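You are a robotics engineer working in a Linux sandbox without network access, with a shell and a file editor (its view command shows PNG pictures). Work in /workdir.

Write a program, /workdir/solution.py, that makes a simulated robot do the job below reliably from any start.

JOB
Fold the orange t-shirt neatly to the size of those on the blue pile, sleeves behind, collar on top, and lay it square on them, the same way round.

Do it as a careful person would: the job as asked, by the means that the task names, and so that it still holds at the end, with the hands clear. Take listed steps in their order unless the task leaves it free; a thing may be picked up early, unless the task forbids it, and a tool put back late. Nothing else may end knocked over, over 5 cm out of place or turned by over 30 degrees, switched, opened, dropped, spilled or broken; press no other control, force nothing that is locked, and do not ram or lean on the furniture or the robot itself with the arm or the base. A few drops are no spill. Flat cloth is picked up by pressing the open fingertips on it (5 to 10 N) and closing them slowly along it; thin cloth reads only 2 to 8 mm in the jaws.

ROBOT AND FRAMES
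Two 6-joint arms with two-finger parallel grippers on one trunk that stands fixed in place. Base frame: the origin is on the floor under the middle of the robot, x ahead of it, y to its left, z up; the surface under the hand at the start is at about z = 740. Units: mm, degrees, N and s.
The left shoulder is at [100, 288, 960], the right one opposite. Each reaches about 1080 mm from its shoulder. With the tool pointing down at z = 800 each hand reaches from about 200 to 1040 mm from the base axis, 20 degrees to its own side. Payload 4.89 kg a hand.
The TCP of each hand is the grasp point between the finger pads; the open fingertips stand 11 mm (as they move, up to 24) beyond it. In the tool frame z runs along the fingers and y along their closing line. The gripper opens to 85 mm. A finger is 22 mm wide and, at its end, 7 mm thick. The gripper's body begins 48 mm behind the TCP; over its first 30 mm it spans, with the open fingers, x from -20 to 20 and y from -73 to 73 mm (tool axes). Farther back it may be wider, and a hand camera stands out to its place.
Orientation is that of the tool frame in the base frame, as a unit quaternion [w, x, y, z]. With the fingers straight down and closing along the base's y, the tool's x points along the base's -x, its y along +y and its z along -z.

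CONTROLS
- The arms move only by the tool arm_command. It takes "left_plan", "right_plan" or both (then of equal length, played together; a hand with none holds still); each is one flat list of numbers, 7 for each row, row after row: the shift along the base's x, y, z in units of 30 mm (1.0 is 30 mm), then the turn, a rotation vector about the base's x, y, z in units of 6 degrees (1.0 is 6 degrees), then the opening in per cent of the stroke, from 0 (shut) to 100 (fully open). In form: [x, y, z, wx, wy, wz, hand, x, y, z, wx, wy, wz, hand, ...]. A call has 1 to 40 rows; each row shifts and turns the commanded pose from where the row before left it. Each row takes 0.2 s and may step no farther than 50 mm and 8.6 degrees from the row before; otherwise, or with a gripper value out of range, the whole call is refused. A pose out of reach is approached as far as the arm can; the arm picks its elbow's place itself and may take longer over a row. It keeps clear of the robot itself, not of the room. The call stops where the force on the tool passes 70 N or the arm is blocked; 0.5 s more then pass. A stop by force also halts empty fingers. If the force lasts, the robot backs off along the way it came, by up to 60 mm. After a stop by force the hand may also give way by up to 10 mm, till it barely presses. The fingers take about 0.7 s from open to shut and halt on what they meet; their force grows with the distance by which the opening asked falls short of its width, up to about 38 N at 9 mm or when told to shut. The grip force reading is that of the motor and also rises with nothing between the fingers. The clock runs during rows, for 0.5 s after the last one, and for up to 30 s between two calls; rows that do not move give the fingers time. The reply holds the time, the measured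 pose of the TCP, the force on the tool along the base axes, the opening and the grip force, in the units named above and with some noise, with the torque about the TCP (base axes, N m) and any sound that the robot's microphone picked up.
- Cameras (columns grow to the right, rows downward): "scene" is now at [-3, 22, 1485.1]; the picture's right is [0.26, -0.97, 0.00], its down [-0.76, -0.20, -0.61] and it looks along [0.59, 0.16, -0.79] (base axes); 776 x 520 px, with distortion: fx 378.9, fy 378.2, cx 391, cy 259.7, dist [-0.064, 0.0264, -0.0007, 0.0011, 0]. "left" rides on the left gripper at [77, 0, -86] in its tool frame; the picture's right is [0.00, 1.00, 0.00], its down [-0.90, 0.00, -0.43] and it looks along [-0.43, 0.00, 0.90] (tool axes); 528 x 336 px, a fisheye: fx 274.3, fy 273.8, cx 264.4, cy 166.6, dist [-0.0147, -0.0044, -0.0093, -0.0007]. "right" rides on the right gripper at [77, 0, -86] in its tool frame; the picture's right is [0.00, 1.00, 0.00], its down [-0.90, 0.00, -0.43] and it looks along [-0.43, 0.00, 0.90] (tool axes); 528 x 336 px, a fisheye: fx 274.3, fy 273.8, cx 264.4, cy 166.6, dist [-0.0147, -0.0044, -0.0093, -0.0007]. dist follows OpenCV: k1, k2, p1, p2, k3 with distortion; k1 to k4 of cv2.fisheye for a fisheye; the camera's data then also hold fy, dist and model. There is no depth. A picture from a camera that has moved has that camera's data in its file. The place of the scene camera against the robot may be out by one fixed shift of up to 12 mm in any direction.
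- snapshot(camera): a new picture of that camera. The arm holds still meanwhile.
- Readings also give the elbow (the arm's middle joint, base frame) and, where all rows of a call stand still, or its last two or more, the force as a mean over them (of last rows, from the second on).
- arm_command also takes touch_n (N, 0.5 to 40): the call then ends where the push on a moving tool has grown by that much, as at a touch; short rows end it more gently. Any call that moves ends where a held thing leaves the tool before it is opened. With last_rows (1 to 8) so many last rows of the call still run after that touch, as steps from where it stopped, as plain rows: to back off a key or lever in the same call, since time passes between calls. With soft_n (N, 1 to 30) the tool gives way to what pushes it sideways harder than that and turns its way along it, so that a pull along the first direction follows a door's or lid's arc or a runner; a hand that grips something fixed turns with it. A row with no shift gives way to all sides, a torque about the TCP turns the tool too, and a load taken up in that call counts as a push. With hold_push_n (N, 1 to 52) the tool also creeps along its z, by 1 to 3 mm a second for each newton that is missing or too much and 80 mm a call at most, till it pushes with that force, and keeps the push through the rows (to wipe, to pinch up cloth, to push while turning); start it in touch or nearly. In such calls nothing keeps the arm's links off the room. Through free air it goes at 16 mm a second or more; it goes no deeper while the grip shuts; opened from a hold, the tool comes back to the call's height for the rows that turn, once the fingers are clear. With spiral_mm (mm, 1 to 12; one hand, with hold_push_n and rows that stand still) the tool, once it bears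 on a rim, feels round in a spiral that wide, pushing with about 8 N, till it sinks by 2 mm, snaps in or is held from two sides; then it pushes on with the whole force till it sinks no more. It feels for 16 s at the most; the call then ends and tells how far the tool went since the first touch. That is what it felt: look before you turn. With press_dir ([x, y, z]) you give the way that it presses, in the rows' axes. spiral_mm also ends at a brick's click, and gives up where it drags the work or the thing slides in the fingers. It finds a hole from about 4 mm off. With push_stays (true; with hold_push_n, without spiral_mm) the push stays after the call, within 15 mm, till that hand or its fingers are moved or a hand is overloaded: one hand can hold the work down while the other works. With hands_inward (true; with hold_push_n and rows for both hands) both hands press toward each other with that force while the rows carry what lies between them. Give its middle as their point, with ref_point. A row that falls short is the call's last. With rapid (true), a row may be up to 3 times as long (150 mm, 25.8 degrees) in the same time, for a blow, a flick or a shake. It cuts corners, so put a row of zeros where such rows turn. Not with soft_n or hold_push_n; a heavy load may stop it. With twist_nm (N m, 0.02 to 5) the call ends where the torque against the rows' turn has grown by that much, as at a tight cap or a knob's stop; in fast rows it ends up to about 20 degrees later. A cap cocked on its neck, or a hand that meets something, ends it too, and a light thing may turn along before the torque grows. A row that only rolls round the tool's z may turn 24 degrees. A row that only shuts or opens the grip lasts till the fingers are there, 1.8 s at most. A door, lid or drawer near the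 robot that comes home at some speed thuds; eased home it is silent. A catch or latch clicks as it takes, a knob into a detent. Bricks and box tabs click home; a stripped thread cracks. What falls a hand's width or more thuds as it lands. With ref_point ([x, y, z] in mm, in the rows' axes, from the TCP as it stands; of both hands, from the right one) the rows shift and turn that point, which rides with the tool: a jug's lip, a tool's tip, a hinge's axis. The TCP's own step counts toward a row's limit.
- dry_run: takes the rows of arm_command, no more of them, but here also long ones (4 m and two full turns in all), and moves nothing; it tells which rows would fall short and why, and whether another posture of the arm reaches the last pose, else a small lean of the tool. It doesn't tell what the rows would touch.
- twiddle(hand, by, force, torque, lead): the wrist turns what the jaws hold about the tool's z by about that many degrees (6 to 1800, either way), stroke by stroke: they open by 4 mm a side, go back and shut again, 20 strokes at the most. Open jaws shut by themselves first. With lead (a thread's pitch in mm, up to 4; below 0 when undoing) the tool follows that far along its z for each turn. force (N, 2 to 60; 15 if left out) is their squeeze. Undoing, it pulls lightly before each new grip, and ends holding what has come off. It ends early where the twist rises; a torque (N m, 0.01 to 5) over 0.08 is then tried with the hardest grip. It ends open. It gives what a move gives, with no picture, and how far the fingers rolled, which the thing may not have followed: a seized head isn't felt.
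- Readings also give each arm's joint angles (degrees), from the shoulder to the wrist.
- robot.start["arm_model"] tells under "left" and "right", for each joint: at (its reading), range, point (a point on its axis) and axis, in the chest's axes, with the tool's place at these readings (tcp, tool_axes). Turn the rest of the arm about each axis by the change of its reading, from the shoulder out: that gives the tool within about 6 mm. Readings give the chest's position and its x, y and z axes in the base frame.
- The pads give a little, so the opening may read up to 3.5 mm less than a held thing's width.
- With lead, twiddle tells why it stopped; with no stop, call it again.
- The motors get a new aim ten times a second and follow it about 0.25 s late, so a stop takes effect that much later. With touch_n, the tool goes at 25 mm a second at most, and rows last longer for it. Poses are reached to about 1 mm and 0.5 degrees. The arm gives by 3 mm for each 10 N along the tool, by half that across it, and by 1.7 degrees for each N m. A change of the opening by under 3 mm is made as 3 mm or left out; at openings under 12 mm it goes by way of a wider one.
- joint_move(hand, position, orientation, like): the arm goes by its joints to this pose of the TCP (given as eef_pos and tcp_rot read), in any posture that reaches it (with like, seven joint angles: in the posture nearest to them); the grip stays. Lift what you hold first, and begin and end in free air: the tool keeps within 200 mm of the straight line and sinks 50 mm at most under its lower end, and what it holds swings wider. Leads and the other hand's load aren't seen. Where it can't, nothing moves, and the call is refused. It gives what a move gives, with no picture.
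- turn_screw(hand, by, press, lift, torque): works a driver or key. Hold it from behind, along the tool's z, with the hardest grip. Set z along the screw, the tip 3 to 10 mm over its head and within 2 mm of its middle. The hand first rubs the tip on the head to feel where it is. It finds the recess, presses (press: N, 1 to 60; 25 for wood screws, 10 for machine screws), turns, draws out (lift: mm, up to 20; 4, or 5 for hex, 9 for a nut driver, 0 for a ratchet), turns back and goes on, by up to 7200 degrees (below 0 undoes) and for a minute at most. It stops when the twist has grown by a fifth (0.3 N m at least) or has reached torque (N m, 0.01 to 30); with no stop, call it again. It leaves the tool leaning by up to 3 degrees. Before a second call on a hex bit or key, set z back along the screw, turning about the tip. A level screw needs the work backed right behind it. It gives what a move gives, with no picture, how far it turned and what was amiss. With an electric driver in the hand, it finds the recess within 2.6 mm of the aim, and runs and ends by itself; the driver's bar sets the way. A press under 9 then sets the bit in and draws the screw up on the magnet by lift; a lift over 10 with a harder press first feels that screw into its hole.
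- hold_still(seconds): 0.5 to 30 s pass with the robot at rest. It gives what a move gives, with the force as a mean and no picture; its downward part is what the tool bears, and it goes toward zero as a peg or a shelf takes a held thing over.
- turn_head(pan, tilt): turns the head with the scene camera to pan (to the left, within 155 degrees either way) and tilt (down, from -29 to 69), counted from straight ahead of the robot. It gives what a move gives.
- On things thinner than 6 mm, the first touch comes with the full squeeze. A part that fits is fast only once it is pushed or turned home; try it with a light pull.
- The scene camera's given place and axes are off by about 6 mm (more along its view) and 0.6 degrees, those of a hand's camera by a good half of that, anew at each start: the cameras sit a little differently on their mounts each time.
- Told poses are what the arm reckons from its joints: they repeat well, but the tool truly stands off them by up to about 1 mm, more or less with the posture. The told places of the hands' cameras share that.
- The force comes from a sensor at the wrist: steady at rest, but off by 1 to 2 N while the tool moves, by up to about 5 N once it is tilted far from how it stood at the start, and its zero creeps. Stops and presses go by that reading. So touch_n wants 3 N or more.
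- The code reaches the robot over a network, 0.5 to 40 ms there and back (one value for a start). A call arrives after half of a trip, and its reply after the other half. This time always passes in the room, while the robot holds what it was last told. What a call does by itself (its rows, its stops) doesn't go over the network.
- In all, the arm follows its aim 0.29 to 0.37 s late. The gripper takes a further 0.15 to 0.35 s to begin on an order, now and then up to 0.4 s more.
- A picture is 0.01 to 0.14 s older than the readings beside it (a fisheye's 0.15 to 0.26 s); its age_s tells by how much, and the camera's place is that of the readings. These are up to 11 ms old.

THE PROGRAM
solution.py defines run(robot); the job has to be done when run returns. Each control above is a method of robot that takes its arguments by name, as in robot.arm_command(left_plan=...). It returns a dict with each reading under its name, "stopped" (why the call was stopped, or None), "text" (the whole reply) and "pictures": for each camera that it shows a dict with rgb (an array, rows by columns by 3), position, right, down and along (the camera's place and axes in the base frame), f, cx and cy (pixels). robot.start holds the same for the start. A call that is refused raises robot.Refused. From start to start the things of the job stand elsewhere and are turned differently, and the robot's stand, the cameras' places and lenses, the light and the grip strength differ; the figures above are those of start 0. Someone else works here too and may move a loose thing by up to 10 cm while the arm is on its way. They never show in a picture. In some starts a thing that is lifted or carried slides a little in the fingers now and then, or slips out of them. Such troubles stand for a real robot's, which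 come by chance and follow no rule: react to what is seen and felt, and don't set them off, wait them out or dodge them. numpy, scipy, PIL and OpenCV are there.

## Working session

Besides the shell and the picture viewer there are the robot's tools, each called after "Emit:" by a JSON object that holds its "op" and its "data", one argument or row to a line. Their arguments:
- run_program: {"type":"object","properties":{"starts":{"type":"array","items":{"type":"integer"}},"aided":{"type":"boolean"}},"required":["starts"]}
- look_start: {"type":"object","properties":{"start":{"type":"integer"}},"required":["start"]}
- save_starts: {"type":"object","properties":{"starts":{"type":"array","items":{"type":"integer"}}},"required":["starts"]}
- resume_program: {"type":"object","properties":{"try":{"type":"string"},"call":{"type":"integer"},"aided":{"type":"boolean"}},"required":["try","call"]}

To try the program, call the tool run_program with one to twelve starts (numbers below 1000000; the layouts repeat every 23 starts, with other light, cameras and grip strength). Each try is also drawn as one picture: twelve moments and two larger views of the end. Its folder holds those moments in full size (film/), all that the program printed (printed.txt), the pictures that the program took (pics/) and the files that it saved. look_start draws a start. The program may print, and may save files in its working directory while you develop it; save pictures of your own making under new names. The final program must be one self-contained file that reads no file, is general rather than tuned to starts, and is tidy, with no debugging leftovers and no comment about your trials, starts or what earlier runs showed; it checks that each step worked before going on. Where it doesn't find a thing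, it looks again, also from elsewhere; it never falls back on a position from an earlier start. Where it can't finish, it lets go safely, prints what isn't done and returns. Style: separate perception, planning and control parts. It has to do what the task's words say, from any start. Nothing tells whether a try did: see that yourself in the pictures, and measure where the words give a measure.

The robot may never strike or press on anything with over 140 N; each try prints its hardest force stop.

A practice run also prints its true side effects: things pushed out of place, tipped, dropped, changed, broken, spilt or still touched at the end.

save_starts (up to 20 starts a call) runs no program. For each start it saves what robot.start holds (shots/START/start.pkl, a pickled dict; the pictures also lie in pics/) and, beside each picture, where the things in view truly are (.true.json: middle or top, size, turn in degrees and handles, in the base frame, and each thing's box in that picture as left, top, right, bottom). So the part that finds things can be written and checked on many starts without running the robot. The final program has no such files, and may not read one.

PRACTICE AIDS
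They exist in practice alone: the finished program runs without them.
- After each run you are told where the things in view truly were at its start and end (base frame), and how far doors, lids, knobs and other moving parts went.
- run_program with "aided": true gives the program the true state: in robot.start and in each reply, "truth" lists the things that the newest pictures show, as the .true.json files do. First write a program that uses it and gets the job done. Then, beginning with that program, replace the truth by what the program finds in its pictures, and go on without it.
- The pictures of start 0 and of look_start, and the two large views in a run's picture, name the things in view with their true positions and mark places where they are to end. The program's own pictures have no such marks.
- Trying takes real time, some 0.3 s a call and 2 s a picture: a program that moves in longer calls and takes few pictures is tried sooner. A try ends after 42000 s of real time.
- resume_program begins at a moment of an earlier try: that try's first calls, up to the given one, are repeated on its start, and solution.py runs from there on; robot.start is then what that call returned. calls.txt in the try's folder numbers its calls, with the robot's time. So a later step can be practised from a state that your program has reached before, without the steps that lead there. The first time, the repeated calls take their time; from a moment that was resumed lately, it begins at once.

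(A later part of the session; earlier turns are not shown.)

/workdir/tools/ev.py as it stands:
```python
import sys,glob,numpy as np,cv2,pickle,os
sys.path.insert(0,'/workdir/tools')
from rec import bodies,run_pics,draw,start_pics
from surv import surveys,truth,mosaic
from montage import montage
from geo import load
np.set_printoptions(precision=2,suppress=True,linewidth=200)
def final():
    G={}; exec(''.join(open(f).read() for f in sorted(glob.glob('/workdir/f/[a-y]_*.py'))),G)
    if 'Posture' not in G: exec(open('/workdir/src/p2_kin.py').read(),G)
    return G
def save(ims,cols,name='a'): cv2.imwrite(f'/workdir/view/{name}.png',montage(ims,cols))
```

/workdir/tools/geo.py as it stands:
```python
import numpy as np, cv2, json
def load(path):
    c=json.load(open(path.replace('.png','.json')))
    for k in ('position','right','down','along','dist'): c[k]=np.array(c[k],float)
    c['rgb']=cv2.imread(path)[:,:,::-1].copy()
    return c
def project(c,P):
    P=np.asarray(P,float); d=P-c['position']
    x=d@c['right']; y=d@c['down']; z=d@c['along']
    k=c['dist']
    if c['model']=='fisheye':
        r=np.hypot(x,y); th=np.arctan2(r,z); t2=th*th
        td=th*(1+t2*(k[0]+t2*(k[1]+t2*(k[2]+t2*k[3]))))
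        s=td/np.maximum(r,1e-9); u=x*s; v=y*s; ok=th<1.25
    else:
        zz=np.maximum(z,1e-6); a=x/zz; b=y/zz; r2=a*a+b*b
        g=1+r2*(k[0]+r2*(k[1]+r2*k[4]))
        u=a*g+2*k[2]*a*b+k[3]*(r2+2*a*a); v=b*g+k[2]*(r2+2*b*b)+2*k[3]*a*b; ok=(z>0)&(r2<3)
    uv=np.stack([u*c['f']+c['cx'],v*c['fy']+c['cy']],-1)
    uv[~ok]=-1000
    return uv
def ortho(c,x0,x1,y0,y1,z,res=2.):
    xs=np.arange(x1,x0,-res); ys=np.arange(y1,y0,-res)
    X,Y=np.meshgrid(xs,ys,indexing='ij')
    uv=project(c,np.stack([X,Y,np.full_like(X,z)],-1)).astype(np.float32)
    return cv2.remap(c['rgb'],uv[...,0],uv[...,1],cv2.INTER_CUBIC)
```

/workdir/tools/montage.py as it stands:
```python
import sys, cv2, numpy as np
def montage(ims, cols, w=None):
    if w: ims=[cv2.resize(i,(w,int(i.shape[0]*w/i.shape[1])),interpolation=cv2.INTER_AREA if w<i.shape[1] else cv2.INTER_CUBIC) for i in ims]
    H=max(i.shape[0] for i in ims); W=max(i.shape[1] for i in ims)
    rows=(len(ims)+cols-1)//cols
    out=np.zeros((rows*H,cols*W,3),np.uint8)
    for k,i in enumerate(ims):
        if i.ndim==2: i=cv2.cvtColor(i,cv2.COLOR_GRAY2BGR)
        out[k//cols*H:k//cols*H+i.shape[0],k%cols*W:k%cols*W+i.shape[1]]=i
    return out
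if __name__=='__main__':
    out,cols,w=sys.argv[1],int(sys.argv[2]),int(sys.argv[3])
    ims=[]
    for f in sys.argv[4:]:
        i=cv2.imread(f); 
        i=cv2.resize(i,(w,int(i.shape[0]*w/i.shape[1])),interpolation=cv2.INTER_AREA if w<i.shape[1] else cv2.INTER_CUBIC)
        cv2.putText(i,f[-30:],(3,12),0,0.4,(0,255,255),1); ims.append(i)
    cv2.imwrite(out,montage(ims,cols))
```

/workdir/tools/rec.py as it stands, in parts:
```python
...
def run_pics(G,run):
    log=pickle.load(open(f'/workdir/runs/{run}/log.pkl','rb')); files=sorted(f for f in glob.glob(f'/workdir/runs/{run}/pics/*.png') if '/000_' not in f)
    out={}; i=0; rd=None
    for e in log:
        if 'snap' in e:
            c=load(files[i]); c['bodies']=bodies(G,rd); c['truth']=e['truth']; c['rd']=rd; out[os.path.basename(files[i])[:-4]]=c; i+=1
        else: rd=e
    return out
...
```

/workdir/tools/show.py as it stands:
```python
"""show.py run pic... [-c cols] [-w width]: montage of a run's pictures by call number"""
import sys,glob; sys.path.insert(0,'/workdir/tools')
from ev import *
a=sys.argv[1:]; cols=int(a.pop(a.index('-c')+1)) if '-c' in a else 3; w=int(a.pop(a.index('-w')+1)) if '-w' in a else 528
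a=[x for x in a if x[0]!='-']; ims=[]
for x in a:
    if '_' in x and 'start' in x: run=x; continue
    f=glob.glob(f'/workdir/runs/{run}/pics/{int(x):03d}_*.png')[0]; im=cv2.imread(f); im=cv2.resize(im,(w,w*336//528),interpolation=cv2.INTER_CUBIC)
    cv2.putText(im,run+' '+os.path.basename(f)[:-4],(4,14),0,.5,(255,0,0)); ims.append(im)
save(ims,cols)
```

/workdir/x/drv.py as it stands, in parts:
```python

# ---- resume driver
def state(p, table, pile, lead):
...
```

```bash
cd /workdir; cut -c1-200 runs/021_start27/debug.txt
```

```text
#1 survey/turn_head t1.1 W1  | [512,227,1032] y-0 l0 F[0.0,0.2,0.0] w85.3 | [594,-246,1054] y0 l0 F[0.2,0.0,0.0] w85.3
#2 survey/look t2.6 W3  | [655,330,1156] y-0 l13 F[-0.6,0.1,0.4] w85.3 | [655,-330,1157] y0 l13 F[-0.1,-1.1,0.3] w85.3
      truth [[699,-37,742],[771,-77,745],[777,-134,741],[712,34,741]] neck [880.0, -59.0, 749.0] top 828.0
      find_table (598,1.45e+03,-758,668)
      find_pile [840.0,-414.8]
#6 measure_pile/look t4.4 W9  | [655,330,1156] y-0 l13 F[-0.7,0.4,-0.2] w85.3 | [833,-415,1045] y0 l5 F[-0.2,0.1,0.4] w85.3
      seam_depth 0.0509
      seam_depth -0.0118
      measure_pile F(846,-417,155.3)
#8 take_corner t6.2 W13  | [764,4,1054] y0 l9 F[0.2,-0.1,0.4] w85.3 | [520,-450,1059] y-0 l0 F[-0.4,0.1,-0.2] w85.3
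#10 take_corner/pinch t8.0 W16  | [699,43,822] y-33 l0 F[-0.3,0.0,0.2] w40.5 | [520,-450,1060] y-0 l0 F[-0.3,0.4,-0.1] w85.3
      aim [699.5,42.3] [3.2,-15.9]
#12 take_corner/pinch t9.6 W35  | [703,26,743] y-34 l0 F[-0.2,0.6,3.9] w40.5 | [520,-450,1059] y-0 l0 F[0.3,0.0,-0.1] w85.3
#13 take_corner/pinch t11.1 W61  | [704,26,744] y-34 l1 F[-0.1,0.9,7.7] w21.8 | [520,-450,1060] y-0 l0 F[0.2,-0.1,-0.1] w85.3
#14 take_opposite_corner/lay_rope t14.3 W121  | [735,-185,1337] y-90 l51 F[-1.4,-0.8,1.5] w4.8 | [520,-450,1060] y0 l0 F[-0.2,-0.2,-0.1] w85.3
#15 take_opposite_corner/lay_rope t19.7 W227  | [738,346,760] y-90 l0 F[-0.8,-0.5,0.5] w4.8 | [753,-133,1070] y0 l10 F[-0.1,-0.1,0.0] w85.3
      truth [[763,148,741],[675,-80,742],[746,-61,741],[732,345,748]] neck [770.0, 98.0, 741.0] top 790.0
#17 take_opposite_corner/pinch t21.8 W275  | [738,345,760] y-90 l0 F[-0.2,-0.1,0.1] w4.8 | [693,-66,822] y50 l0 F[0.4,0.1,0.0] w39.4
      truth [[763,148,741],[675,-80,742],[746,-61,741],[732,344,748]] neck [770.0, 98.0, 742.0] top 790.0
      aim [692.7,-65.9] [-11.3,1.5]
#19 take_opposite_corner/pinch t23.5 W310  | [738,345,760] y-90 l0 F[-0.3,0.3,-0.1] w4.8 | [681,-65,743] y50 l0 F[0.1,-0.5,1.8] w39.4
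#20 take_opposite_corner/pinch t24.9 W340  | [738,345,760] y-90 l0 F[-0.2,0.0,0.1] w4.8 | [682,-64,744] y50 l0 F[0.5,1.6,6.1] w4.8
#21 lay/hang t27.3 W388  | [997,216,1109] y-90 l36 F[-1.1,-0.6,0.4] w4.4 | [997,-187,1107] y90 l36 F[-0.6,1.6,-0.5] w3.7
#22 lay/tauten t28.1 W405  | [998,228,1111] y-90 l33 F[-0.7,-0.6,1.0] w4.4 | [997,-198,1110] y90 l36 F[0.1,2.2,-0.8] w3.7
#23 lay/tauten t28.9 W419  | [997,241,1110] y-90 l33 F[-1.6,-1.8,1.6] w4.4 | [997,-212,1110] y90 l36 F[-0.2,2.8,-0.4] w3.7
#24 take_sleeves/lay t32.3 W505  | [627,241,754] y-90 l0 F[0.4,-0.7,0.4] w4.4 | [628,-212,755] y90 l0 F[0.2,0.8,0.8] w3.1
#25 take_sleeves/release t34.3 W551  | [628,241,754] y-90 l0 F[-0.1,0.2,0.4] w4.4 | [620,-221,864] y90 l0 F[0.1,0.2,-0.3] w24.5
#26 take_sleeves/look t36.2 W587  | [628,242,754] y-90 l0 F[-0.5,0.0,0.4] w4.4 | [748,-98,1155] y-0 l8 F[-0.3,-0.1,-0.3] w85.3
      truth [[803,22,742],[625,-216,743],[958,-76,743],[630,243,743]] neck [868.0, 190.0, 742.0] top 777.0
      find_skirt (F(477,-81,372.0),0.255)
      find_sleeves {l:([627.3,240.9],[0.0,1.0]),r:([948.7,-77.8],[0.8,-0.7])}
#28 take_sleeves/pinch t38.0 W617  | [628,242,754] y-90 l0 F[0.3,-0.4,0.5] w4.4 | [936,-68,825] y-11 l9 F[-0.2,0.1,0.0] w40.1
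      truth [[803,22,742],[625,-216,743],[958,-76,743],[630,243,742]] neck [868.0, 190.0, 742.0] top 777.0
      aim [935.9,-66.6] [2.1,-6.4]
#30 take_sleeves/pinch t39.6 W649  | [628,241,754] y-90 l0 F[0.4,0.3,0.6] w4.4 | [939,-73,745] y-11 l10 F[-0.3,0.7,2.4] w40.1
#31 take_sleeves/pinch t41.0 W689  | [628,241,754] y-90 l0 F[0.3,0.2,0.6] w4.4 | [939,-73,746] y-11 l10 F[-0.8,-0.1,4.7] w2.4
#32 lay/hang t43.6 W762  | [568,227,1149] y-90 l0 F[-0.7,0.1,-0.5] w4.4 | [567,-197,1147] y-59 l0 F[0.5,0.3,-1.0] w2.4
#33 lay/tauten t44.4 W780  | [568,240,1150] y-90 l0 F[-0.4,-0.5,-0.2] w4.4 | [568,-210,1150] y-60 l0 F[-0.1,0.8,-0.7] w2.4
#34 lay/tauten t45.2 W798  | [568,252,1150] y-90 l0 F[-0.3,-1.4,-0.5] w4.4 | [567,-223,1151] y-60 l0 F[0.2,1.3,-0.2] w2.4
#35 take_hem/lay t48.8 W886  | [977,252,754] y-90 l9 F[-1.0,-1.1,0.4] w4.4 | [978,-223,754] y-60 l12 F[0.0,1.4,-0.2] w2.4
#36 take_hem/release t50.8 W924  | [986,261,864] y-90 l15 F[0.2,-0.1,0.5] w24.5 | [986,-232,863] y-60 l15 F[0.1,0.7,-1.2] w24.5
#37 take_hem/look t53.0 W928  | [750,167,1124] y0 l7 F[0.1,0.3,-0.2] w85.3 | [741,-143,1125] y-0 l6 F[0.1,-0.2,-0.3] w84.7
      truth [[704,241,742],[643,-78,751],[986,-222,744],[958,264,747]] neck [864.0, 24.0, 742.0] top 767.0
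      find_skirt (F(1133,17,170.6),0.723)
#40 take_hem/pinch t54.6 W934  | [711,253,823] y-9 l1 F[-0.3,0.6,0.3] w31.3 | [657,-72,822] y-9 l0 F[0.1,-0.1,0.1] w31.3
      aim [711.6,253.0] [6.8,-20.4]
      aim [657.8,-71.6] [-0.5,-3.0]
#43 take_hem/pinch t56.3 W952  | [719,232,743] y-10 l0 F[-0.4,0.5,2.6] w31.3 | [658,-74,743] y-9 l0 F[-0.8,-0.5,4.1] w31.3
#44 take_hem/pinch t57.7 W983  | [719,232,743] y-10 l0 F[-1.1,-1.9,6.5] w3.1 | [658,-74,744] y-9 l0 F[0.7,1.4,5.5] w2.4
      folding_place F(628,15,0.0)
#45 fold_in_half/hang t60.3 W1037  | [457,175,1247] y0 l0 F[-0.4,-0.4,-0.9] w3.1 | [457,-146,1247] y-0 l1 F[0.7,1.6,-0.6] w2.4
#46 fold_in_half t65.9 W1160  | [827,174,896] y35 l17 F[0.2,-1.6,-0.5] w3.1 | [827,-145,896] y-35 l15 F[0.5,1.3,-0.3] w2.4
      truth [[817,168,898],[819,-140,907],[727,-164,758],[764,281,743]] neck [663.0, 28.0, 742.0] top 915.0
      truth [[817,168,897],[819,-140,907],[727,-164,758],[764,281,743]] neck [663.0, 28.0, 742.0] top 915.0
      find_collar (F(688,53,6.3),0.407)
#49 fold_in_half t68.9 W1229  | [678,174,753] y0 l0 F[0.3,-0.5,-0.1] w3.1 | [678,-145,753] y-0 l0 F[0.4,1.1,0.2] w2.4
#50 fold_in_half/release t71.1 W1256  | [673,186,864] y0 l0 F[0.2,-0.5,-0.3] w24.1 | [673,-156,863] y-0 l0 F[-0.2,-0.1,-0.2] w24.5
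>>> Setback: the shirt's collar does not lie flat.
#51 survey/turn_head t72.1 W1259  | [673,186,864] y0 l0 F[0.0,-0.4,-0.4] w24.1 | [673,-156,863] y-0 l0 F[0.2,0.1,-0.7] w24.5
#52 survey/look t73.8 W1263  | [656,330,1156] y0 l13 F[-0.9,0.1,-0.9] w84.7 | [655,-331,1157] y-0 l13 F[0.4,-0.5,0.3] w85.3
      truth [[662,184,744],[664,-152,742],[726,-164,758],[764,281,742]] neck [662.0, 28.0, 742.0] top 767.0
      find_pile [838.9,-415.3]
#56 take_corner t75.4 W1271  | [778,167,1042] y-0 l8 F[0.1,0.1,0.0] w84.7 | [520,-449,1060] y-0 l0 F[0.1,0.2,-0.2] w85.3
#58 take_corner/pinch t77.3 W1276  | [780,265,823] y-74 l0 F[0.0,0.1,0.2] w40.1 | [520,-449,1060] y0 l0 F[0.2,0.6,0.1] w85.3
      aim [779.8,264.1] [-0.1,-4.6]
#60 take_corner/pinch t79.0 W1289  | [780,259,743] y-74 l0 F[0.1,0.0,1.7] w40.1 | [520,-449,1060] y-0 l0 F[0.1,-0.1,-0.2] w85.3
#61 take_corner/pinch t81.3 W1339  | [780,259,743] y-73 l0 F[1.0,0.8,5.8] w3.7 | [520,-449,1060] y0 l0 F[0.1,0.3,-0.2] w85.3
#62 take_opposite_corner/lay_rope t84.6 W1409  | [736,-186,1337] y-90 l51 F[-0.8,-0.7,0.9] w3.7 | [521,-450,1060] y0 l0 F[-0.1,0.5,0.0] w85.3
#63 take_opposite_corner/lay_rope t90.1 W1531  | [738,345,760] y-90 l0 F[0.0,0.3,0.3] w3.7 | [752,-133,1070] y-0 l10 F[-0.1,-0.1,-0.1] w85.3
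      truth [[696,67,742],[797,-167,743],[753,-125,741],[734,374,756]] neck [685.0, 93.0, 742.0] top 788.0
#65 take_opposite_corner/pinch t91.9 W1579  | [737,345,760] y-90 l0 F[0.1,-0.4,0.5] w3.7 | [803,-158,823] y-70 l0 F[0.0,0.1,-0.1] w40.1
      truth [[696,67,742],[797,-167,743],[753,-125,741],[734,375,756]] neck [685.0, 93.0, 742.0] top 788.0
      aim [802.7,-157.7] [8.3,-1.0]
#67 take_opposite_corner/pinch t93.5 W1623  | [737,345,760] y-90 l0 F[-0.3,-0.1,0.0] w3.7 | [811,-159,742] y-70 l0 F[0.1,0.2,2.4] w40.1
#68 take_opposite_corner/pinch t95.5 W1675  | [737,345,760] y-90 l0 F[-0.5,0.0,-0.1] w3.7 | [811,-158,744] y-70 l0 F[0.0,-0.3,7.8] w4.1
#69 lay/hang t98.5 W1747  | [998,259,1110] y-90 l33 F[-1.2,-0.5,0.5] w3.1 | [997,-229,1105] y-90 l32 F[-0.5,1.7,-0.1] w3.7
#70 lay/tauten t100.2 W1776  | [998,273,1110] y-90 l33 F[-0.8,-1.0,0.3] w3.1 | [998,-244,1110] y-90 l33 F[-0.3,2.0,-0.6] w3.7
#71 lay/tauten t101.0 W1792  | [998,284,1110] y-90 l33 F[-0.7,-1.4,0.6] w3.1 | [998,-256,1111] y-90 l33 F[-0.3,2.8,-0.4] w3.7
#72 take_sleeves/lay t104.4 W1860  | [628,285,754] y-90 l0 F[0.5,-1.1,0.4] w3.1 | [627,-255,754] y-90 l0 F[0.5,1.3,-0.3] w3.7
#73 take_sleeves/release t106.4 W1897  | [628,285,754] y-90 l0 F[0.8,-0.3,0.3] w3.1 | [618,-263,863] y-90 l0 F[-0.5,0.2,-0.7] w24.5
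#74 take_sleeves/look t108.2 W1931  | [628,285,754] y-90 l0 F[-0.2,-0.2,0.5] w3.1 | [748,-98,1155] y0 l7 F[-0.5,-0.1,-0.4] w85.3
      truth [[811,-16,742],[624,-228,743],[953,-97,743],[625,314,751]] neck [850.0, 173.0, 742.0] top 770.0
      find_skirt (F(460,-32,372.2),0.361)
      find_sleeves {l:([627.8,285.0],[0.0,1.0]),r:([950.1,-97.8],[0.8,-0.6])}
#76 take_sleeves/pinch t110.2 W1968  | [628,285,754] y-90 l0 F[-0.4,-0.5,-0.3] w3.1 | [937,-87,824] y-25 l10 F[0.0,0.7,-0.8] w40.5
      truth [[811,-16,742],[624,-228,743],[953,-97,743],[625,315,751]] neck [850.0, 173.0, 742.0] top 770.0
      aim [937.1,-86.8] [-2.9,-3.8]
#78 take_sleeves/pinch t111.8 W2000  | [628,285,754] y-90 l0 F[0.1,-0.7,-0.3] w3.1 | [935,-91,745] y-25 l9 F[0.1,0.7,1.0] w40.5
#79 take_sleeves/pinch t113.5 W2040  | [628,285,754] y-90 l0 F[-0.2,-0.5,-0.3] w3.1 | [935,-91,746] y-25 l9 F[-0.9,0.7,3.8] w3.7
#80 lay/hang t116.1 W2100  | [568,227,1150] y-90 l0 F[0.3,-0.1,-0.5] w3.1 | [567,-198,1148] y-75 l0 F[0.2,0.3,-0.8] w3.1
#81 lay/tauten t116.9 W2116  | [567,239,1151] y-90 l0 F[0.7,-0.6,-0.2] w3.1 | [568,-210,1149] y-75 l0 F[0.1,0.6,-0.5] w3.1
#82 lay/tauten t117.7 W2132  | [567,252,1149] y-90 l0 F[0.1,-0.8,-0.5] w3.1 | [566,-223,1151] y-75 l0 F[0.1,0.9,-1.0] w3.1
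#83 lay/tauten t118.5 W2149  | [568,265,1151] y-90 l0 F[0.2,-0.7,-0.4] w3.1 | [568,-235,1149] y-75 l0 F[0.1,1.5,-0.6] w3.1
#84 take_hem/lay t122.1 W2234  | [977,264,754] y-90 l9 F[-0.6,-0.1,0.7] w3.1 | [978,-236,755] y-75 l9 F[0.0,1.0,0.3] w3.1
#85 take_hem/release t124.3 W2272  | [986,273,863] y-90 l12 F[0.1,-0.2,0.0] w24.5 | [986,-245,864] y-75 l15 F[0.2,0.8,-0.8] w24.5
#86 take_hem/look t126.5 W2276  | [751,166,1123] y0 l7 F[-0.1,-0.1,0.1] w85.3 | [741,-143,1125] y-0 l6 F[0.0,0.0,-0.1] w85.3
      truth [[647,210,746],[617,-128,751],[985,-245,747],[979,289,741]] neck [883.0, 20.0, 742.0] top 767.0
      find_skirt (F(1095,-6,174.3),0.707)
#89 take_hem/pinch t128.2 W2284  | [659,202,823] y-6 l0 F[0.2,-0.2,0.2] w30.9 | [627,-125,822] y-6 l0 F[-0.1,0.4,-0.6] w31.3
      aim [659.3,202.4] [6.8,-2.7]
      aim [626.6,-124.9] [1.9,-1.2]
#92 take_hem/pinch t129.9 W2301  | [666,200,743] y-6 l0 F[0.0,0.7,3.0] w30.9 | [629,-126,743] y-6 l0 F[-0.2,-0.2,3.2] w31.3
#93 take_hem/pinch t131.3 W2330  | [666,199,743] y-6 l0 F[-0.4,-2.6,6.6] w2.4 | [629,-125,744] y-6 l0 F[0.0,2.6,5.9] w2.4
      folding_place F(628,15,0.0)
#94 fold_in_half/hang t133.7 W2375  | [456,179,1248] y0 l0 F[-0.3,-1.3,-0.3] w2.4 | [457,-150,1248] y-0 l0 F[0.0,1.0,-0.7] w2.4
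#95 fold_in_half t139.3 W2481  | [829,178,894] y35 l17 F[0.2,-1.4,-0.1] w2.4 | [828,-149,895] y-35 l17 F[0.3,0.6,0.0] w2.4
      truth [[812,167,903],[820,-143,906],[721,-164,759],[730,204,755]] neck [656.0, 37.0, 742.0] top 913.0
      find_collar (F(648,11,-1.1),0.363)
#98 fold_in_half t142.4 W2553  | [678,178,755] y0 l0 F[-0.1,-0.8,0.2] w2.4 | [679,-148,754] y-0 l0 F[0.0,1.3,0.0] w2.4
#99 fold_in_half/release t144.4 W2582  | [673,189,864] y0 l0 F[-0.4,0.2,-0.2] w24.5 | [673,-159,864] y-0 l0 F[-0.2,0.4,-0.2] w24.5
>>> Setback: the shirt's collar does not lie flat.
#100 survey/turn_head t145.4 W2584  | [673,189,864] y0 l0 F[-0.2,0.1,0.1] w24.5 | [673,-159,864] y-0 l0 F[-0.2,0.0,-0.5] w24.5
#101 survey/look t147.0 W2588  | [655,329,1156] y0 l13 F[-0.2,0.3,-0.3] w85.3 | [655,-330,1156] y-0 l13 F[-0.4,-0.4,0.0] w85.3
      truth [[661,184,742],[666,-154,753],[717,-165,756],[730,204,755]] neck [654.0, 37.0, 742.0] top 774.0
      find_pile [839.1,-415.1]
#105 take_corner t149.4 W2597  | [779,162,1044] y-0 l8 F[0.5,0.0,-0.6] w85.3 | [520,-451,1060] y-0 l0 F[0.1,0.4,0.1] w85.3
#107 take_corner/pinch t152.3 W2604  | [761,221,821] y-79 l0 F[-0.1,0.0,0.1] w40.1 | [520,-449,1061] y-0 l0 F[0.1,0.4,0.1] w85.3
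      aim [762.0,222.4] [-1.3,2.5]
#109 take_corner/pinch t154.0 W2621  | [761,226,744] y-80 l0 F[-0.8,0.5,3.5] w40.5 | [520,-450,1061] y-0 l0 F[0.1,0.0,-0.5] w85.3
#110 take_corner/pinch t155.5 W2653  | [761,225,745] y-80 l0 F[0.7,0.4,8.9] w11.9 | [520,-450,1061] y-0 l0 F[-0.1,-0.1,0.1] w85.3
#111 take_opposite_corner/lay_rope t158.8 W2720  | [736,-185,1336] y-90 l51 F[-1.3,-1.5,1.7] w4.4 | [520,-451,1059] y0 l0 F[-0.3,-0.1,0.1] w85.3
#112 take_opposite_corner/lay_rope t164.2 W2828  | [738,344,760] y-90 l0 F[0.1,-0.7,-0.1] w4.1 | [753,-134,1070] y-0 l9 F[0.0,-0.3,0.1] w85.3
      truth [[703,-15,776],[798,-131,748],[783,-104,767],[727,328,757]] neck [665.0, 147.0, 742.0] top 789.0
#114 take_opposite_corner/pinch t166.2 W2869  | [738,344,760] y-90 l0 F[0.0,-0.9,0.0] w4.1 | [786,-111,822] y94 l0 F[-0.5,0.3,0.0] w40.8
      aim [785.9,-111.1] [3.6,-2.1]
#116 take_opposite_corner/pinch t167.8 W2904  | [738,344,760] y-90 l0 F[0.1,-1.0,0.2] w4.1 | [790,-113,743] y93 l0 F[0.4,-0.1,1.7] w40.8
#117 take_opposite_corner/pinch t169.8 W2950  | [738,344,760] y-90 l0 F[-0.1,-1.0,0.1] w4.1 | [790,-113,744] y93 l0 F[0.6,0.4,5.4] w4.1
#118 lay/hang t172.2 W3008  | [998,240,1110] y-90 l33 F[-0.3,-0.7,0.7] w4.1 | [997,-211,1107] y90 l36 F[-0.1,2.1,-0.6] w3.7
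#119 lay/tauten t173.2 W3029  | [998,252,1110] y-90 l33 F[-0.2,-0.6,0.9] w4.1 | [998,-222,1109] y90 l33 F[-0.3,1.6,-0.8] w3.7
#120 lay/tauten t174.1 W3047  | [997,264,1110] y-90 l33 F[-0.7,-0.9,0.8] w4.1 | [998,-236,1111] y90 l33 F[0.0,2.5,-0.6] w3.7
#121 lay/tauten t174.9 W3063  | [998,277,1110] y-90 l33 F[-0.6,-1.4,0.3] w4.1 | [998,-247,1110] y90 l33 F[-0.2,2.7,-0.4] w3.7
#122 lay/tauten t175.7 W3079  | [997,288,1111] y-90 l33 F[-0.6,-2.5,0.8] w4.1 | [997,-260,1110] y90 l33 F[-0.1,4.3,-0.3] w3.7
#123 take_sleeves/lay t179.1 W3153  | [627,287,753] y-90 l0 F[1.4,-2.4,0.8] w4.1 | [628,-258,754] y90 l0 F[0.4,2.3,-0.4] w3.7
#124 take_sleeves/release t181.1 W3195  | [628,288,754] y-90 l0 F[0.5,0.2,0.5] w4.1 | [619,-267,864] y90 l0 F[0.0,0.2,-0.5] w23.5
#125 take_sleeves/look t183.1 W3232  | [628,288,754] y-90 l0 F[0.2,-0.4,0.5] w4.1 | [749,-98,1154] y-0 l7 F[0.0,0.1,-0.5] w85.3
      truth [[776,0,742],[576,-198,724],[922,-53,741],[618,272,750]] neck [819.0, 214.0, 742.0] top 777.0
      find_skirt (F(453,-97,372.2),0.232)
      find_sleeves None
>>> Setback: the shirt did not open out.
#127 recover/lay_rope t186.3 W3304  | [737,-185,1339] y-90 l51 F[-0.8,-1.1,1.3] w3.7 | [520,-450,1060] y0 l0 F[0.2,0.4,-0.3] w85.3
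#128 recover/lay_rope t190.9 W3392  | [737,345,761] y-90 l0 F[0.2,-0.6,0.3] w3.7 | [520,-450,1060] y0 l0 F[-0.1,-0.2,-0.2] w85.3
#129 recover/release t192.9 W3417  | [738,357,871] y-90 l0 F[0.0,-0.1,-0.7] w23.5 | [520,-450,1060] y0 l0 F[0.0,0.1,-0.4] w85.3
>>> Not done: the shirt does not lie folded on the pile.
#130 leave t194.5 W3422  | [520,449,1059] y0 l0 F[0.3,0.0,0.2] w23.5 | [520,-450,1060] y0 l0 F[0.9,0.0,-1.0] w85.3
```

View /workdir/runs/021_start27/film.png

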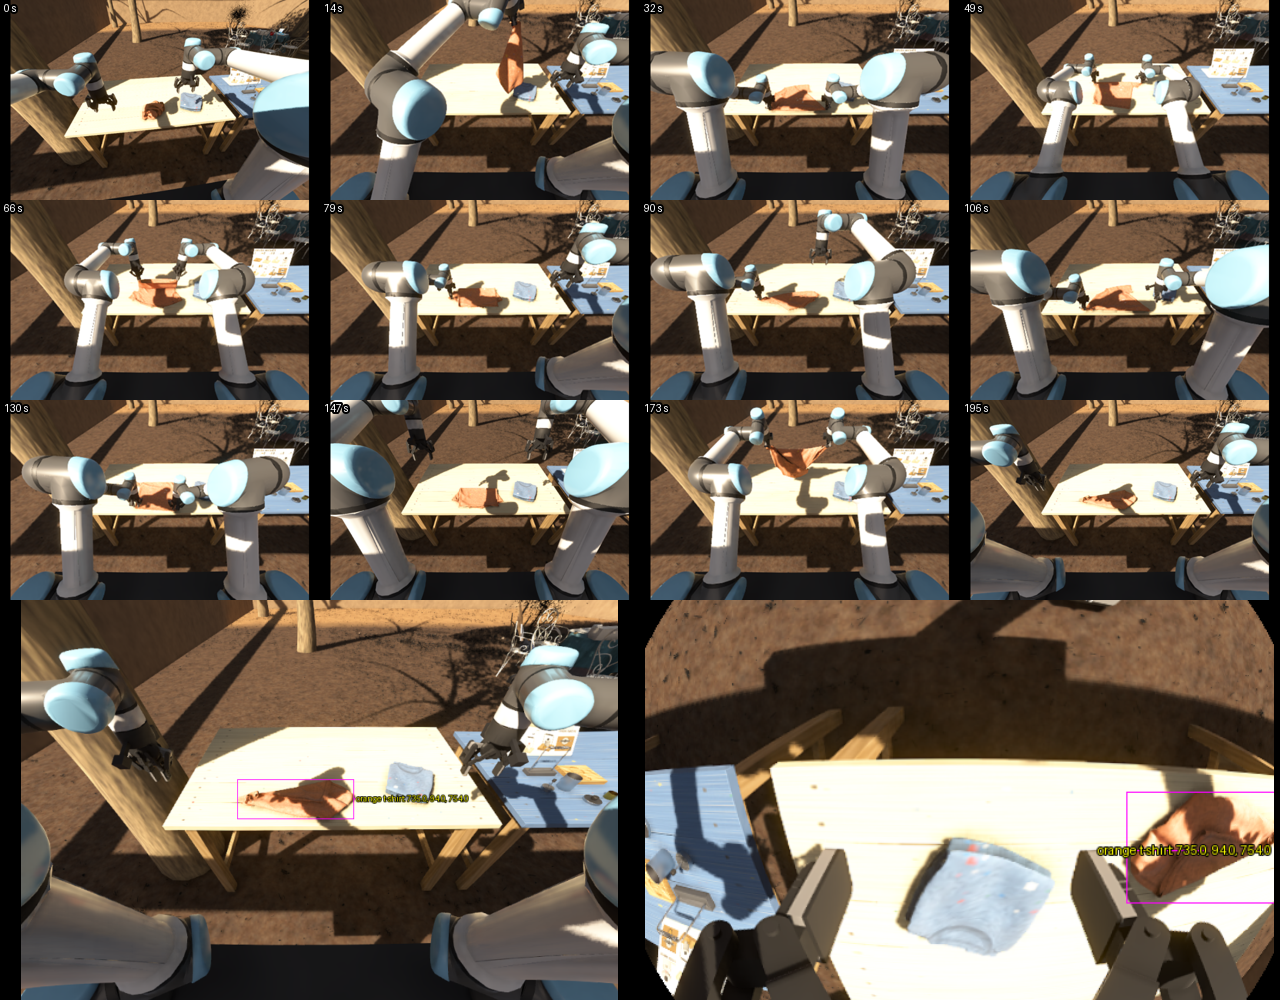

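```bash
cd /workdir && python3 tools/show.py 021_start27 38 39 47 48 53 57 87 88 96 97 102 106 -c 3; cut -c1-200 runs/021_start30/debug.txt
```

```text
#1 survey/turn_head t1.1 W1  | [581,298,986] y0 l0 F[0.0,0.2,0.3] w85.1 | [496,-260,1082] y0 l0 F[0.0,-0.1,0.2] w85.1
#2 survey/look t2.5 W3  | [655,330,1156] y-0 l13 F[-0.9,-1.4,1.1] w85.1 | [655,-329,1157] y-0 l13 F[-0.4,0.2,0.6] w85.1
      truth [[899,-47,742],[828,-4,745],[823,52,741],[883,-117,741]] neck [719.0, -19.0, 749.0] top 828.0
      find_table (198,1e+03,-652,752)
      find_pile [710.7,338.6]
#6 measure_pile/look t4.9 W9  | [747,338,1036] y0 l13 F[-0.6,-1.9,0.8] w85.1 | [656,-330,1157] y0 l13 F[-0.4,0.5,0.5] w85.1
      seam_depth -0.00594
      seam_depth 0.0669
      measure_pile F(718,350,358.6)
#8 take_corner t7.4 W13  | [520,450,1061] y0 l0 F[0.0,-0.1,0.1] w85.1 | [804,-78,1050] y0 l6 F[-0.1,0.1,0.1] w85.1
#10 take_corner/pinch t9.4 W17  | [520,450,1060] y-0 l0 F[-0.8,-0.3,0.0] w85.1 | [835,-153,823] y66 l0 F[-0.3,0.4,0.5] w40.0
      aim [835.2,-152.4] [10.1,29.0]
#12 take_corner/pinch t11.1 W42  | [520,450,1060] y0 l0 F[0.1,0.2,0.6] w85.1 | [846,-123,748] y66 l0 F[-0.6,-0.2,10.8] w40.3
#13 take_corner/pinch t12.5 W74  | [520,450,1060] y0 l0 F[0.0,0.1,0.2] w85.1 | [845,-122,748] y66 l0 F[-1.7,0.1,9.9] w6.1
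#14 take_opposite_corner/lay_rope t15.7 W125  | [521,450,1059] y-0 l0 F[-0.7,-0.1,0.8] w85.1 | [570,153,1336] y90 l30 F[-0.4,-0.7,0.0] w4.5
#15 take_opposite_corner/lay_rope t20.9 W218  | [605,94,1067] y-0 l13 F[-0.9,-1.0,0.7] w85.1 | [571,-375,759] y90 l0 F[-0.3,0.8,1.0] w4.5
      truth [[559,-129,780],[486,-174,749],[555,-181,741],[615,-325,742]] neck [586.0, -154.0, 765.0] top 796.0
#17 take_opposite_corner/pinch t23.1 W264  | [546,-159,822] y-97 l0 F[0.4,0.4,0.6] w39.7 | [571,-375,760] y90 l0 F[-0.2,0.5,1.1] w4.5
      aim [546.2,-159.5] [20.9,13.0]
#19 take_opposite_corner/pinch t24.8 W300  | [568,-147,746] y-97 l0 F[-1.3,0.5,7.0] w40.0 | [571,-375,760] y90 l0 F[0.0,0.6,1.1] w4.5
#20 take_opposite_corner/pinch t26.6 W346  | [568,-147,747] y-97 l1 F[-2.0,-0.9,10.3] w8.0 | [571,-375,760] y90 l0 F[0.0,0.8,0.8] w4.5
#21 lay/hang t28.8 W394 stopped in row 8 (left hand): the held thing left the tool; the commanded pose is now the measured one | [404,146,1105] y-90 l0 F[0.0,0.6,-0.3] w0.0 | [404,-236,1110] y90 l0 F[
>>> Setback: the cloth slipped out of the left hand.
#22 recover/release t30.9 W422  | [395,153,1215] y-90 l0 F[-0.1,-0.4,-0.2] w24.0 | [404,-236,1110] y90 l0 F[-0.1,0.2,0.0] w3.8
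#23 take_opposite_corner/lay_rope t33.6 W467  | [520,450,1060] y0 l0 F[-0.5,0.1,0.1] w24.0 | [570,154,1340] y90 l30 F[-0.7,-0.6,0.3] w3.8
#24 take_opposite_corner/lay_rope t38.8 W576  | [605,94,1065] y-0 l13 F[0.4,-0.6,0.6] w85.1 | [570,-376,760] y90 l0 F[0.0,0.8,1.2] w3.8
      truth [[608,-123,750],[497,-169,748],[523,-170,741],[587,-311,741]] neck [606.0, -159.0, 742.0] top 797.0
#26 take_opposite_corner/pinch t40.9 W610  | [554,-133,823] y-83 l0 F[0.8,-0.1,0.3] w40.3 | [570,-376,760] y90 l0 F[-0.2,1.0,1.0] w3.8
      truth [[608,-123,749],[497,-169,748],[523,-170,741],[587,-311,741]] neck [606.0, -159.0, 742.0] top 797.0
      aim [553.9,-133.4] [-13.3,4.3]
#28 take_opposite_corner/pinch t42.5 W641  | [541,-129,743] y-82 l0 F[0.0,0.2,4.5] w40.3 | [570,-376,760] y90 l0 F[0.0,1.0,0.6] w3.8
#29 take_opposite_corner/pinch t45.0 W712  | [541,-130,745] y-82 l0 F[0.3,-1.3,6.5] w4.5 | [570,-376,760] y90 l0 F[-0.4,0.8,0.9] w3.8
#30 lay/hang t47.2 W781 stopped in row 8 (right hand): the held thing left the tool; the commanded pose is now the measured one | [404,145,1107] y-90 l0 F[-0.6,0.2,-0.2] w3.8 | [405,-236,1110] y90 l0 
>>> Setback: the cloth slipped out of the right hand.
#31 recover/release t49.5 W818  | [405,145,1106] y-90 l0 F[-0.4,-0.1,-0.5] w3.8 | [394,-242,1220] y90 l0 F[-0.5,1.1,0.5] w24.0
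#32 recover/lay_rope t51.8 W856  | [569,-106,1340] y-90 l24 F[0.0,1.5,-2.2] w3.8 | [520,-450,1061] y0 l0 F[0.1,0.2,1.0] w24.0
#33 recover/lay_rope t55.9 W940  | [570,155,760] y-90 l1 F[0.1,-0.2,0.3] w3.8 | [520,-450,1060] y0 l0 F[-0.2,0.4,0.8] w24.0
#34 recover/release t58.1 W973  | [570,168,870] y-90 l1 F[0.3,0.3,0.0] w24.0 | [520,-450,1060] y0 l0 F[-0.1,0.4,0.3] w24.0
#35 survey/turn_head t59.2 W976  | [570,167,870] y-90 l1 F[0.0,0.1,0.1] w24.0 | [520,-450,1060] y0 l0 F[-0.3,0.6,0.6] w24.0
#36 survey/look t61.9 W982  | [655,328,1157] y0 l13 F[-0.2,-0.7,0.1] w85.1 | [656,-330,1156] y-0 l13 F[-0.4,0.4,0.7] w85.1
      truth [[609,-209,742],[524,-27,741],[544,125,756],[566,-58,741]] neck [557.0, 80.0, 742.0] top 818.0
      find_pile [711.2,338.5]
#40 take_corner t63.5 W988  | [521,450,1060] y0 l0 F[0.4,-0.3,0.5] w85.1 | [614,-95,1036] y0 l13 F[0.0,0.8,0.8] w85.1
#42 take_corner/pinch t65.7 W994  | [520,450,1060] y-0 l0 F[0.1,0.0,0.8] w85.1 | [596,-191,822] y-76 l1 F[0.2,0.6,0.9] w40.0
      aim [595.7,-191.5] [1.9,-1.5]
#44 take_corner/pinch t67.4 W1009  | [520,450,1060] y-0 l0 F[0.1,0.0,0.4] w85.1 | [599,-193,742] y-76 l0 F[-0.3,0.6,1.8] w40.0
#45 take_corner/pinch t68.8 W1041  | [520,450,1060] y-0 l0 F[-0.1,-0.3,0.0] w85.1 | [599,-193,743] y-76 l0 F[0.1,0.5,7.4] w4.5
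#46 take_opposite_corner/lay_rope t71.8 W1102  | [520,451,1059] y-0 l0 F[-0.2,0.0,-0.1] w85.1 | [569,154,1337] y-90 l30 F[-1.4,-0.6,-0.2] w4.5
#47 take_opposite_corner/lay_rope t77.9 W1228  | [605,95,1066] y-0 l13 F[-0.2,-0.8,0.4] w85.1 | [570,-375,759] y-90 l0 F[0.1,0.6,0.7] w3.8
      truth [[570,-392,762],[549,-192,741],[534,138,756],[617,-75,741]] neck [551.0, 75.0, 742.0] top 775.0
#49 take_opposite_corner/pinch t79.7 W1268  | [601,128,823] y68 l0 F[0.4,0.1,-0.2] w40.0 | [570,-375,759] y-90 l0 F[0.0,0.4,0.7] w3.8
      truth [[570,-392,763],[549,-192,741],[534,138,756],[617,-75,741]] neck [551.0, 75.0, 742.0] top 775.0
      aim [600.6,127.4] [27.2,11.6]
#51 take_opposite_corner/pinch t81.4 W1306  | [628,139,743] y68 l0 F[0.0,0.5,3.2] w40.0 | [570,-375,759] y-90 l0 F[0.1,0.7,0.7] w3.8
#52 take_opposite_corner/pinch t83.8 W1362  | [630,138,745] y68 l1 F[1.4,-0.9,9.1] w3.8 | [570,-375,759] y-90 l0 F[-0.4,0.7,0.4] w3.8
#53 lay/hang t85.9 W1408  | [404,200,1106] y90 l1 F[-0.1,-0.3,-0.5] w3.8 | [406,-291,1111] y-90 l0 F[0.0,0.6,0.1] w3.8
#54 lay/tauten t86.7 W1424  | [405,212,1110] y90 l0 F[0.1,-0.5,-0.9] w3.8 | [405,-303,1110] y-90 l0 F[0.2,1.7,0.3] w3.8
#55 lay/tauten t87.6 W1439  | [405,224,1110] y90 l0 F[0.0,-1.8,-0.7] w3.8 | [405,-316,1110] y-90 l0 F[-0.4,1.9,0.4] w3.8
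#56 take_sleeves/lay t91.0 W1509  | [774,224,754] y90 l0 F[-0.4,-1.0,0.2] w3.8 | [775,-316,754] y-90 l0 F[-0.3,1.2,0.5] w4.5
#57 take_sleeves/release t93.1 W1552  | [783,232,863] y90 l0 F[0.3,0.3,0.0] w24.0 | [775,-316,754] y-90 l0 F[-0.4,0.6,0.1] w4.5
#58 take_sleeves/look t94.9 W1590  | [620,15,1137] y-0 l13 F[0.0,-0.4,0.4] w85.1 | [774,-316,754] y-90 l0 F[-0.1,1.1,0.8] w4.5
      truth [[774,-333,758],[554,-140,752],[694,195,750],[493,-97,745]] neck [638.0, 141.0, 742.0] top 769.0
      find_skirt (F(932,-262,159.3),0.275)
      find_sleeves None
>>> Setback: the shirt did not open out.
#60 recover/lay_rope t98.3 W1659  | [520,450,1060] y-0 l1 F[0.0,-0.3,0.3] w85.1 | [570,154,1340] y-90 l30 F[-0.6,-0.5,0.0] w3.8
#61 recover/lay_rope t102.9 W1757  | [520,450,1060] y-0 l1 F[-0.3,0.0,0.3] w85.1 | [570,-376,760] y-90 l0 F[0.2,0.7,0.9] w3.8
#62 recover/release t105.1 W1796  | [521,450,1060] y-0 l1 F[-0.3,0.3,-0.1] w85.1 | [570,-388,870] y-90 l0 F[0.0,0.1,0.1] w24.0
>>> Not done: the shirt does not lie folded on the pile.
#63 leave t106.8 W1800  | [520,450,1060] y0 l0 F[0.2,0.0,0.8] w85.1 | [521,-450,1060] y-0 l0 F[-0.7,0.2,0.7] w24.0Traceback (most recent call last):
  File "/workdir/tools/show.py", line 8, in <module>
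    f=glob.glob(f'/workdir/runs/{run}/pics/{int(x):03d}_*.png')[0]; im=cv2.imread(f); im=cv2.resize(im,(w,w*336//528),interpolation=cv2.INTER_CUBIC)
      ~~~~~~~~~~~~~~~~~~~~~~~~~~~~~~~~~~~~~~~~~~~~~~~~~~~~~~~~~^^^
IndexError: list index out of range
```

View /workdir/view/a.png

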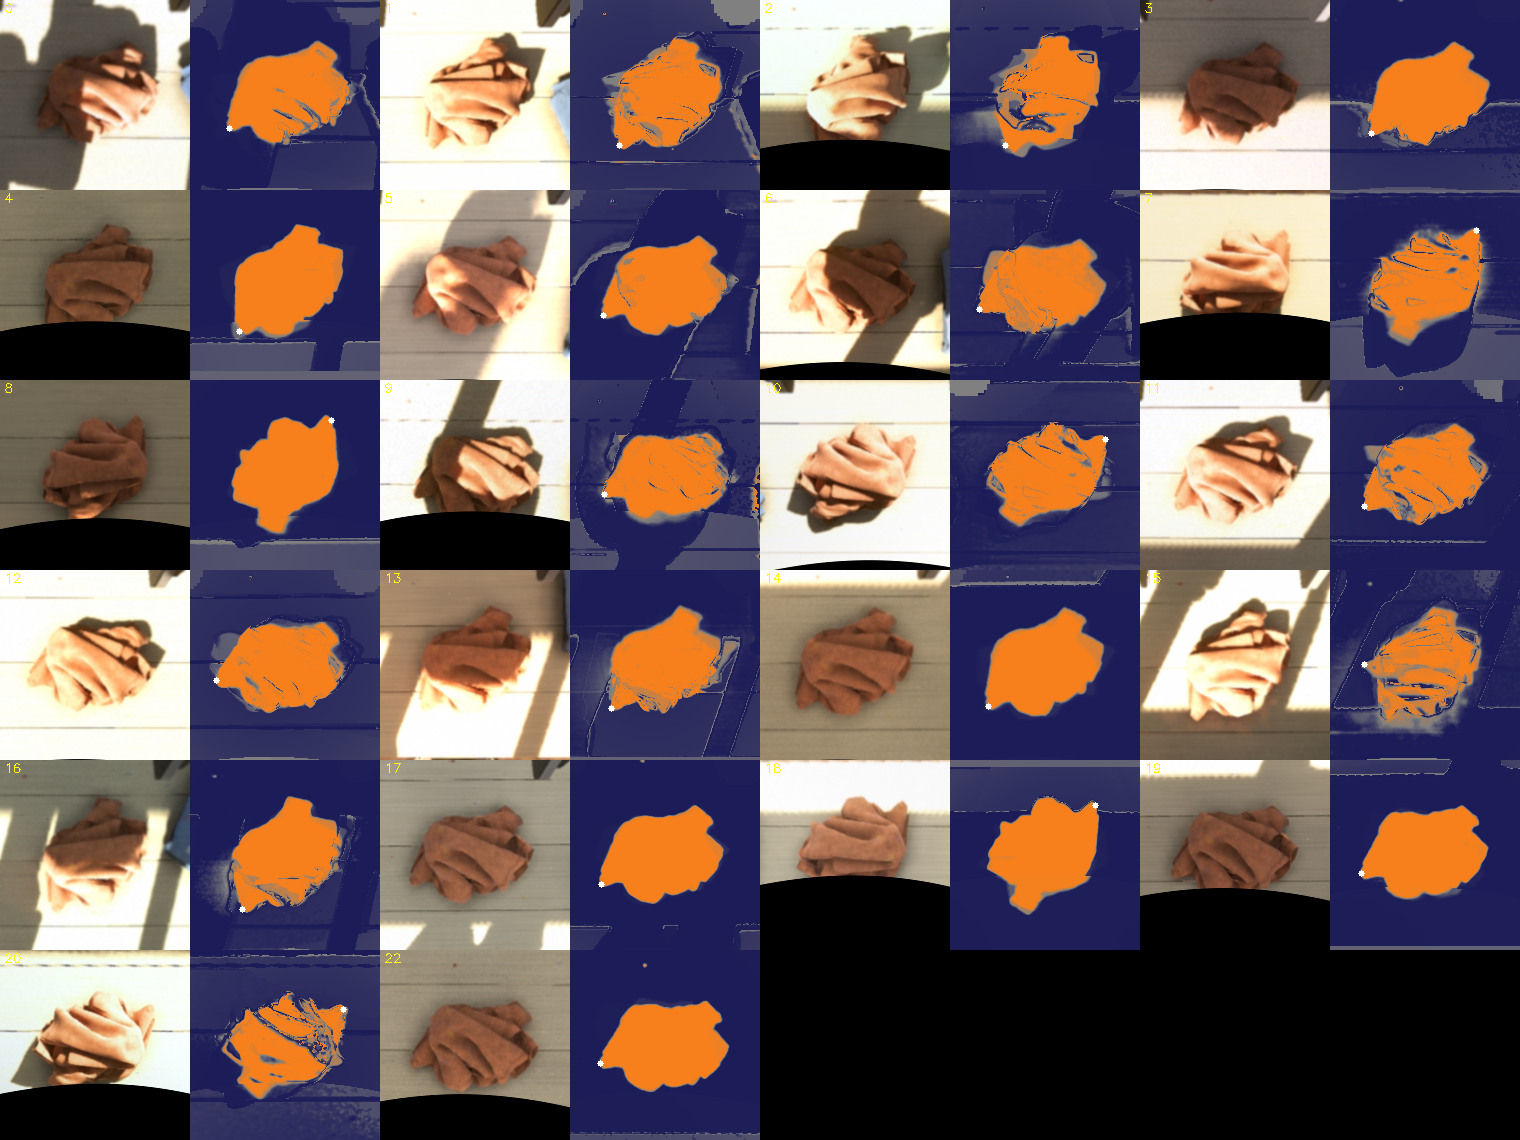

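```bash
cd /workdir && ls runs/021_start27/pics/*.png | xargs -n1 basename | tr '\n' ' '; echo; ls runs/021_start30/pics/*.png | xargs -n1 basename | tr '\n' ' '; cat tools/rec.py; cat > tools/show.py <<'E'
"""show.py run call... [-c cols] [-w width]: montage of a run's pictures; call numbers as in debug.txt (k-th call), or 'all'"""
import sys,glob,pickle; sys.path.insert(0,'/workdir/tools')
from ev import *
a=sys.argv[1:]; cols=int(a.pop(a.index('-c')+1)) if '-c' in a else 3; w=int(a.pop(a.index('-w')+1)) if '-w' in a else 528
a=[x for x in a if x[0]!='-']; ims=[]
for x in a:
    if '_' in x and 'start' in x:
        run=x; fs=sorted(glob.glob(f'/workdir/runs/{run}/pics/*.png'),key=lambda f:int(os.path.basename(f).split('_')[0]))
        log=pickle.load(open(f'/workdir/runs/{run}/log.pkl','rb')); 
        first=0 if 'time_s' in log[0] and open(f'/workdir/runs/{run}/solution.py').read().count('resume driver') else 1
        ks=[i+first for i,l in enumerate(log) if 'snap' in l]; table=dict(zip(ks,fs[len(fs)-len(ks):])); continue
    for k in (ks if x=='all' else [k for k in ks if int(x.split(':')[0])<=k<=int(x.split(':')[-1])]):
        f=table[k]; im=cv2.imread(f); im=cv2.resize(im,(w,w*336//528),interpolation=cv2.INTER_CUBIC)
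        cv2.putText(im,run+' #%d '%k+os.path.basename(f)[:-4],(4,14),0,.5,(255,0,0)); ims.append(im)
save(ims,cols)
E
python3 tools/show.py 021_start27 38 39 47 48 53 57 87 88 96 97 102 106 -c 3
```

```text
000_left.png 000_right.png 000_scene.png 003_left.png 004_right.png 005_scene.png 007_right.png 009_left.png 012_left.png 019_right.png 021_right.png 032_right.png 035_right.png 046_left.png 047_right.png 050_left.png 051_right.png 058_left.png 059_right.png 065_left.png 066_right.png 067_scene.png 069_left.png 071_left.png 079_right.png 081_right.png 093_right.png 095_right.png 107_left.png 108_right.png 110_left.png 111_right.png 118_left.png 119_right.png 125_left.png 126_right.png 127_scene.png 129_left.png 131_left.png 138_right.png 140_right.png 153_right.png 
000_left.png 000_right.png 000_scene.png 003_left.png 004_right.png 005_scene.png 007_left.png 009_right.png 012_right.png 019_left.png 021_left.png 031_left.png 033_left.png 046_left.png 047_right.png 048_scene.png 050_right.png 052_right.png 059_left.png 061_left.png 072_left.png """pictures of a run with the robot's bodies attached"""
import sys,glob,pickle,os,json,numpy as np,cv2
sys.path.insert(0,'/workdir/tools')
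from geo import load
def lib(*names):
    G={}; exec(''.join(open(f'/workdir/src/{n}.py').read() for n in names),G); return G
OLD=lib('p0_head','p1_see','p2_kin')
def bodies(G,rd):
    out=[]; G=OLD
    for h in ('left','right'):
        q=rd[h+'_tcp_rot']; R=G['Rotation'].from_quat([*q[1:],q[0]])
        out+=G['Posture'](h,np.array(rd[h+'_eef_pos'])+23*R.apply([0,0,1]),R).rods(rd[h+'_gripper_width'])
    return out
def run_pics(G,run):
    log=pickle.load(open(f'/workdir/runs/{run}/log.pkl','rb')); files=sorted(f for f in glob.glob(f'/workdir/runs/{run}/pics/*.png') if '/000_' not in f)
    out={}; i=0; rd=None
    for e in log:
        if 'snap' in e:
            c=load(files[i]); c['bodies']=bodies(G,rd); c['truth']=e['truth']; c['rd']=rd; out[os.path.basename(files[i])[:-4]]=c; i+=1
        else: rd=e
    return out
def start_pics(G,n):
    s=pickle.load(open(f'/workdir/shots/{n}/start.pkl','rb')); b=bodies(G,s)
    for c in s['pictures'].values(): c['bodies']=b
    return s
def draw(v,shapes=(),pts=(),label='',layer=None):
    m=v.map
    im=np.dstack([128-100*np.abs(m)+200*np.clip(-m,0,1)*.3,128-100*np.abs(m)+100*np.clip(m,0,1),128-100*np.abs(m)+220*np.clip(m,0,1)]).astype(np.uint8)
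    if layer is not None: im=v.layers[layer][0][:,:,::-1].clip(0,255).astype(np.uint8).copy()
    for p in shapes:
        for q in p: cv2.circle(im,tuple(((q-v.corner)/v.cell).round().astype(int)[::-1].tolist()),1,(0,255,0),-1)
    for q in pts: cv2.circle(im,tuple(((np.array(q[:2])-v.corner)/v.cell).round().astype(int)[::-1].tolist()),3,(255,255,255),-1)
    im=im[::-1,::-1].copy(); cv2.putText(im,label,(4,12),0,.42,(0,255,255)); return im
```

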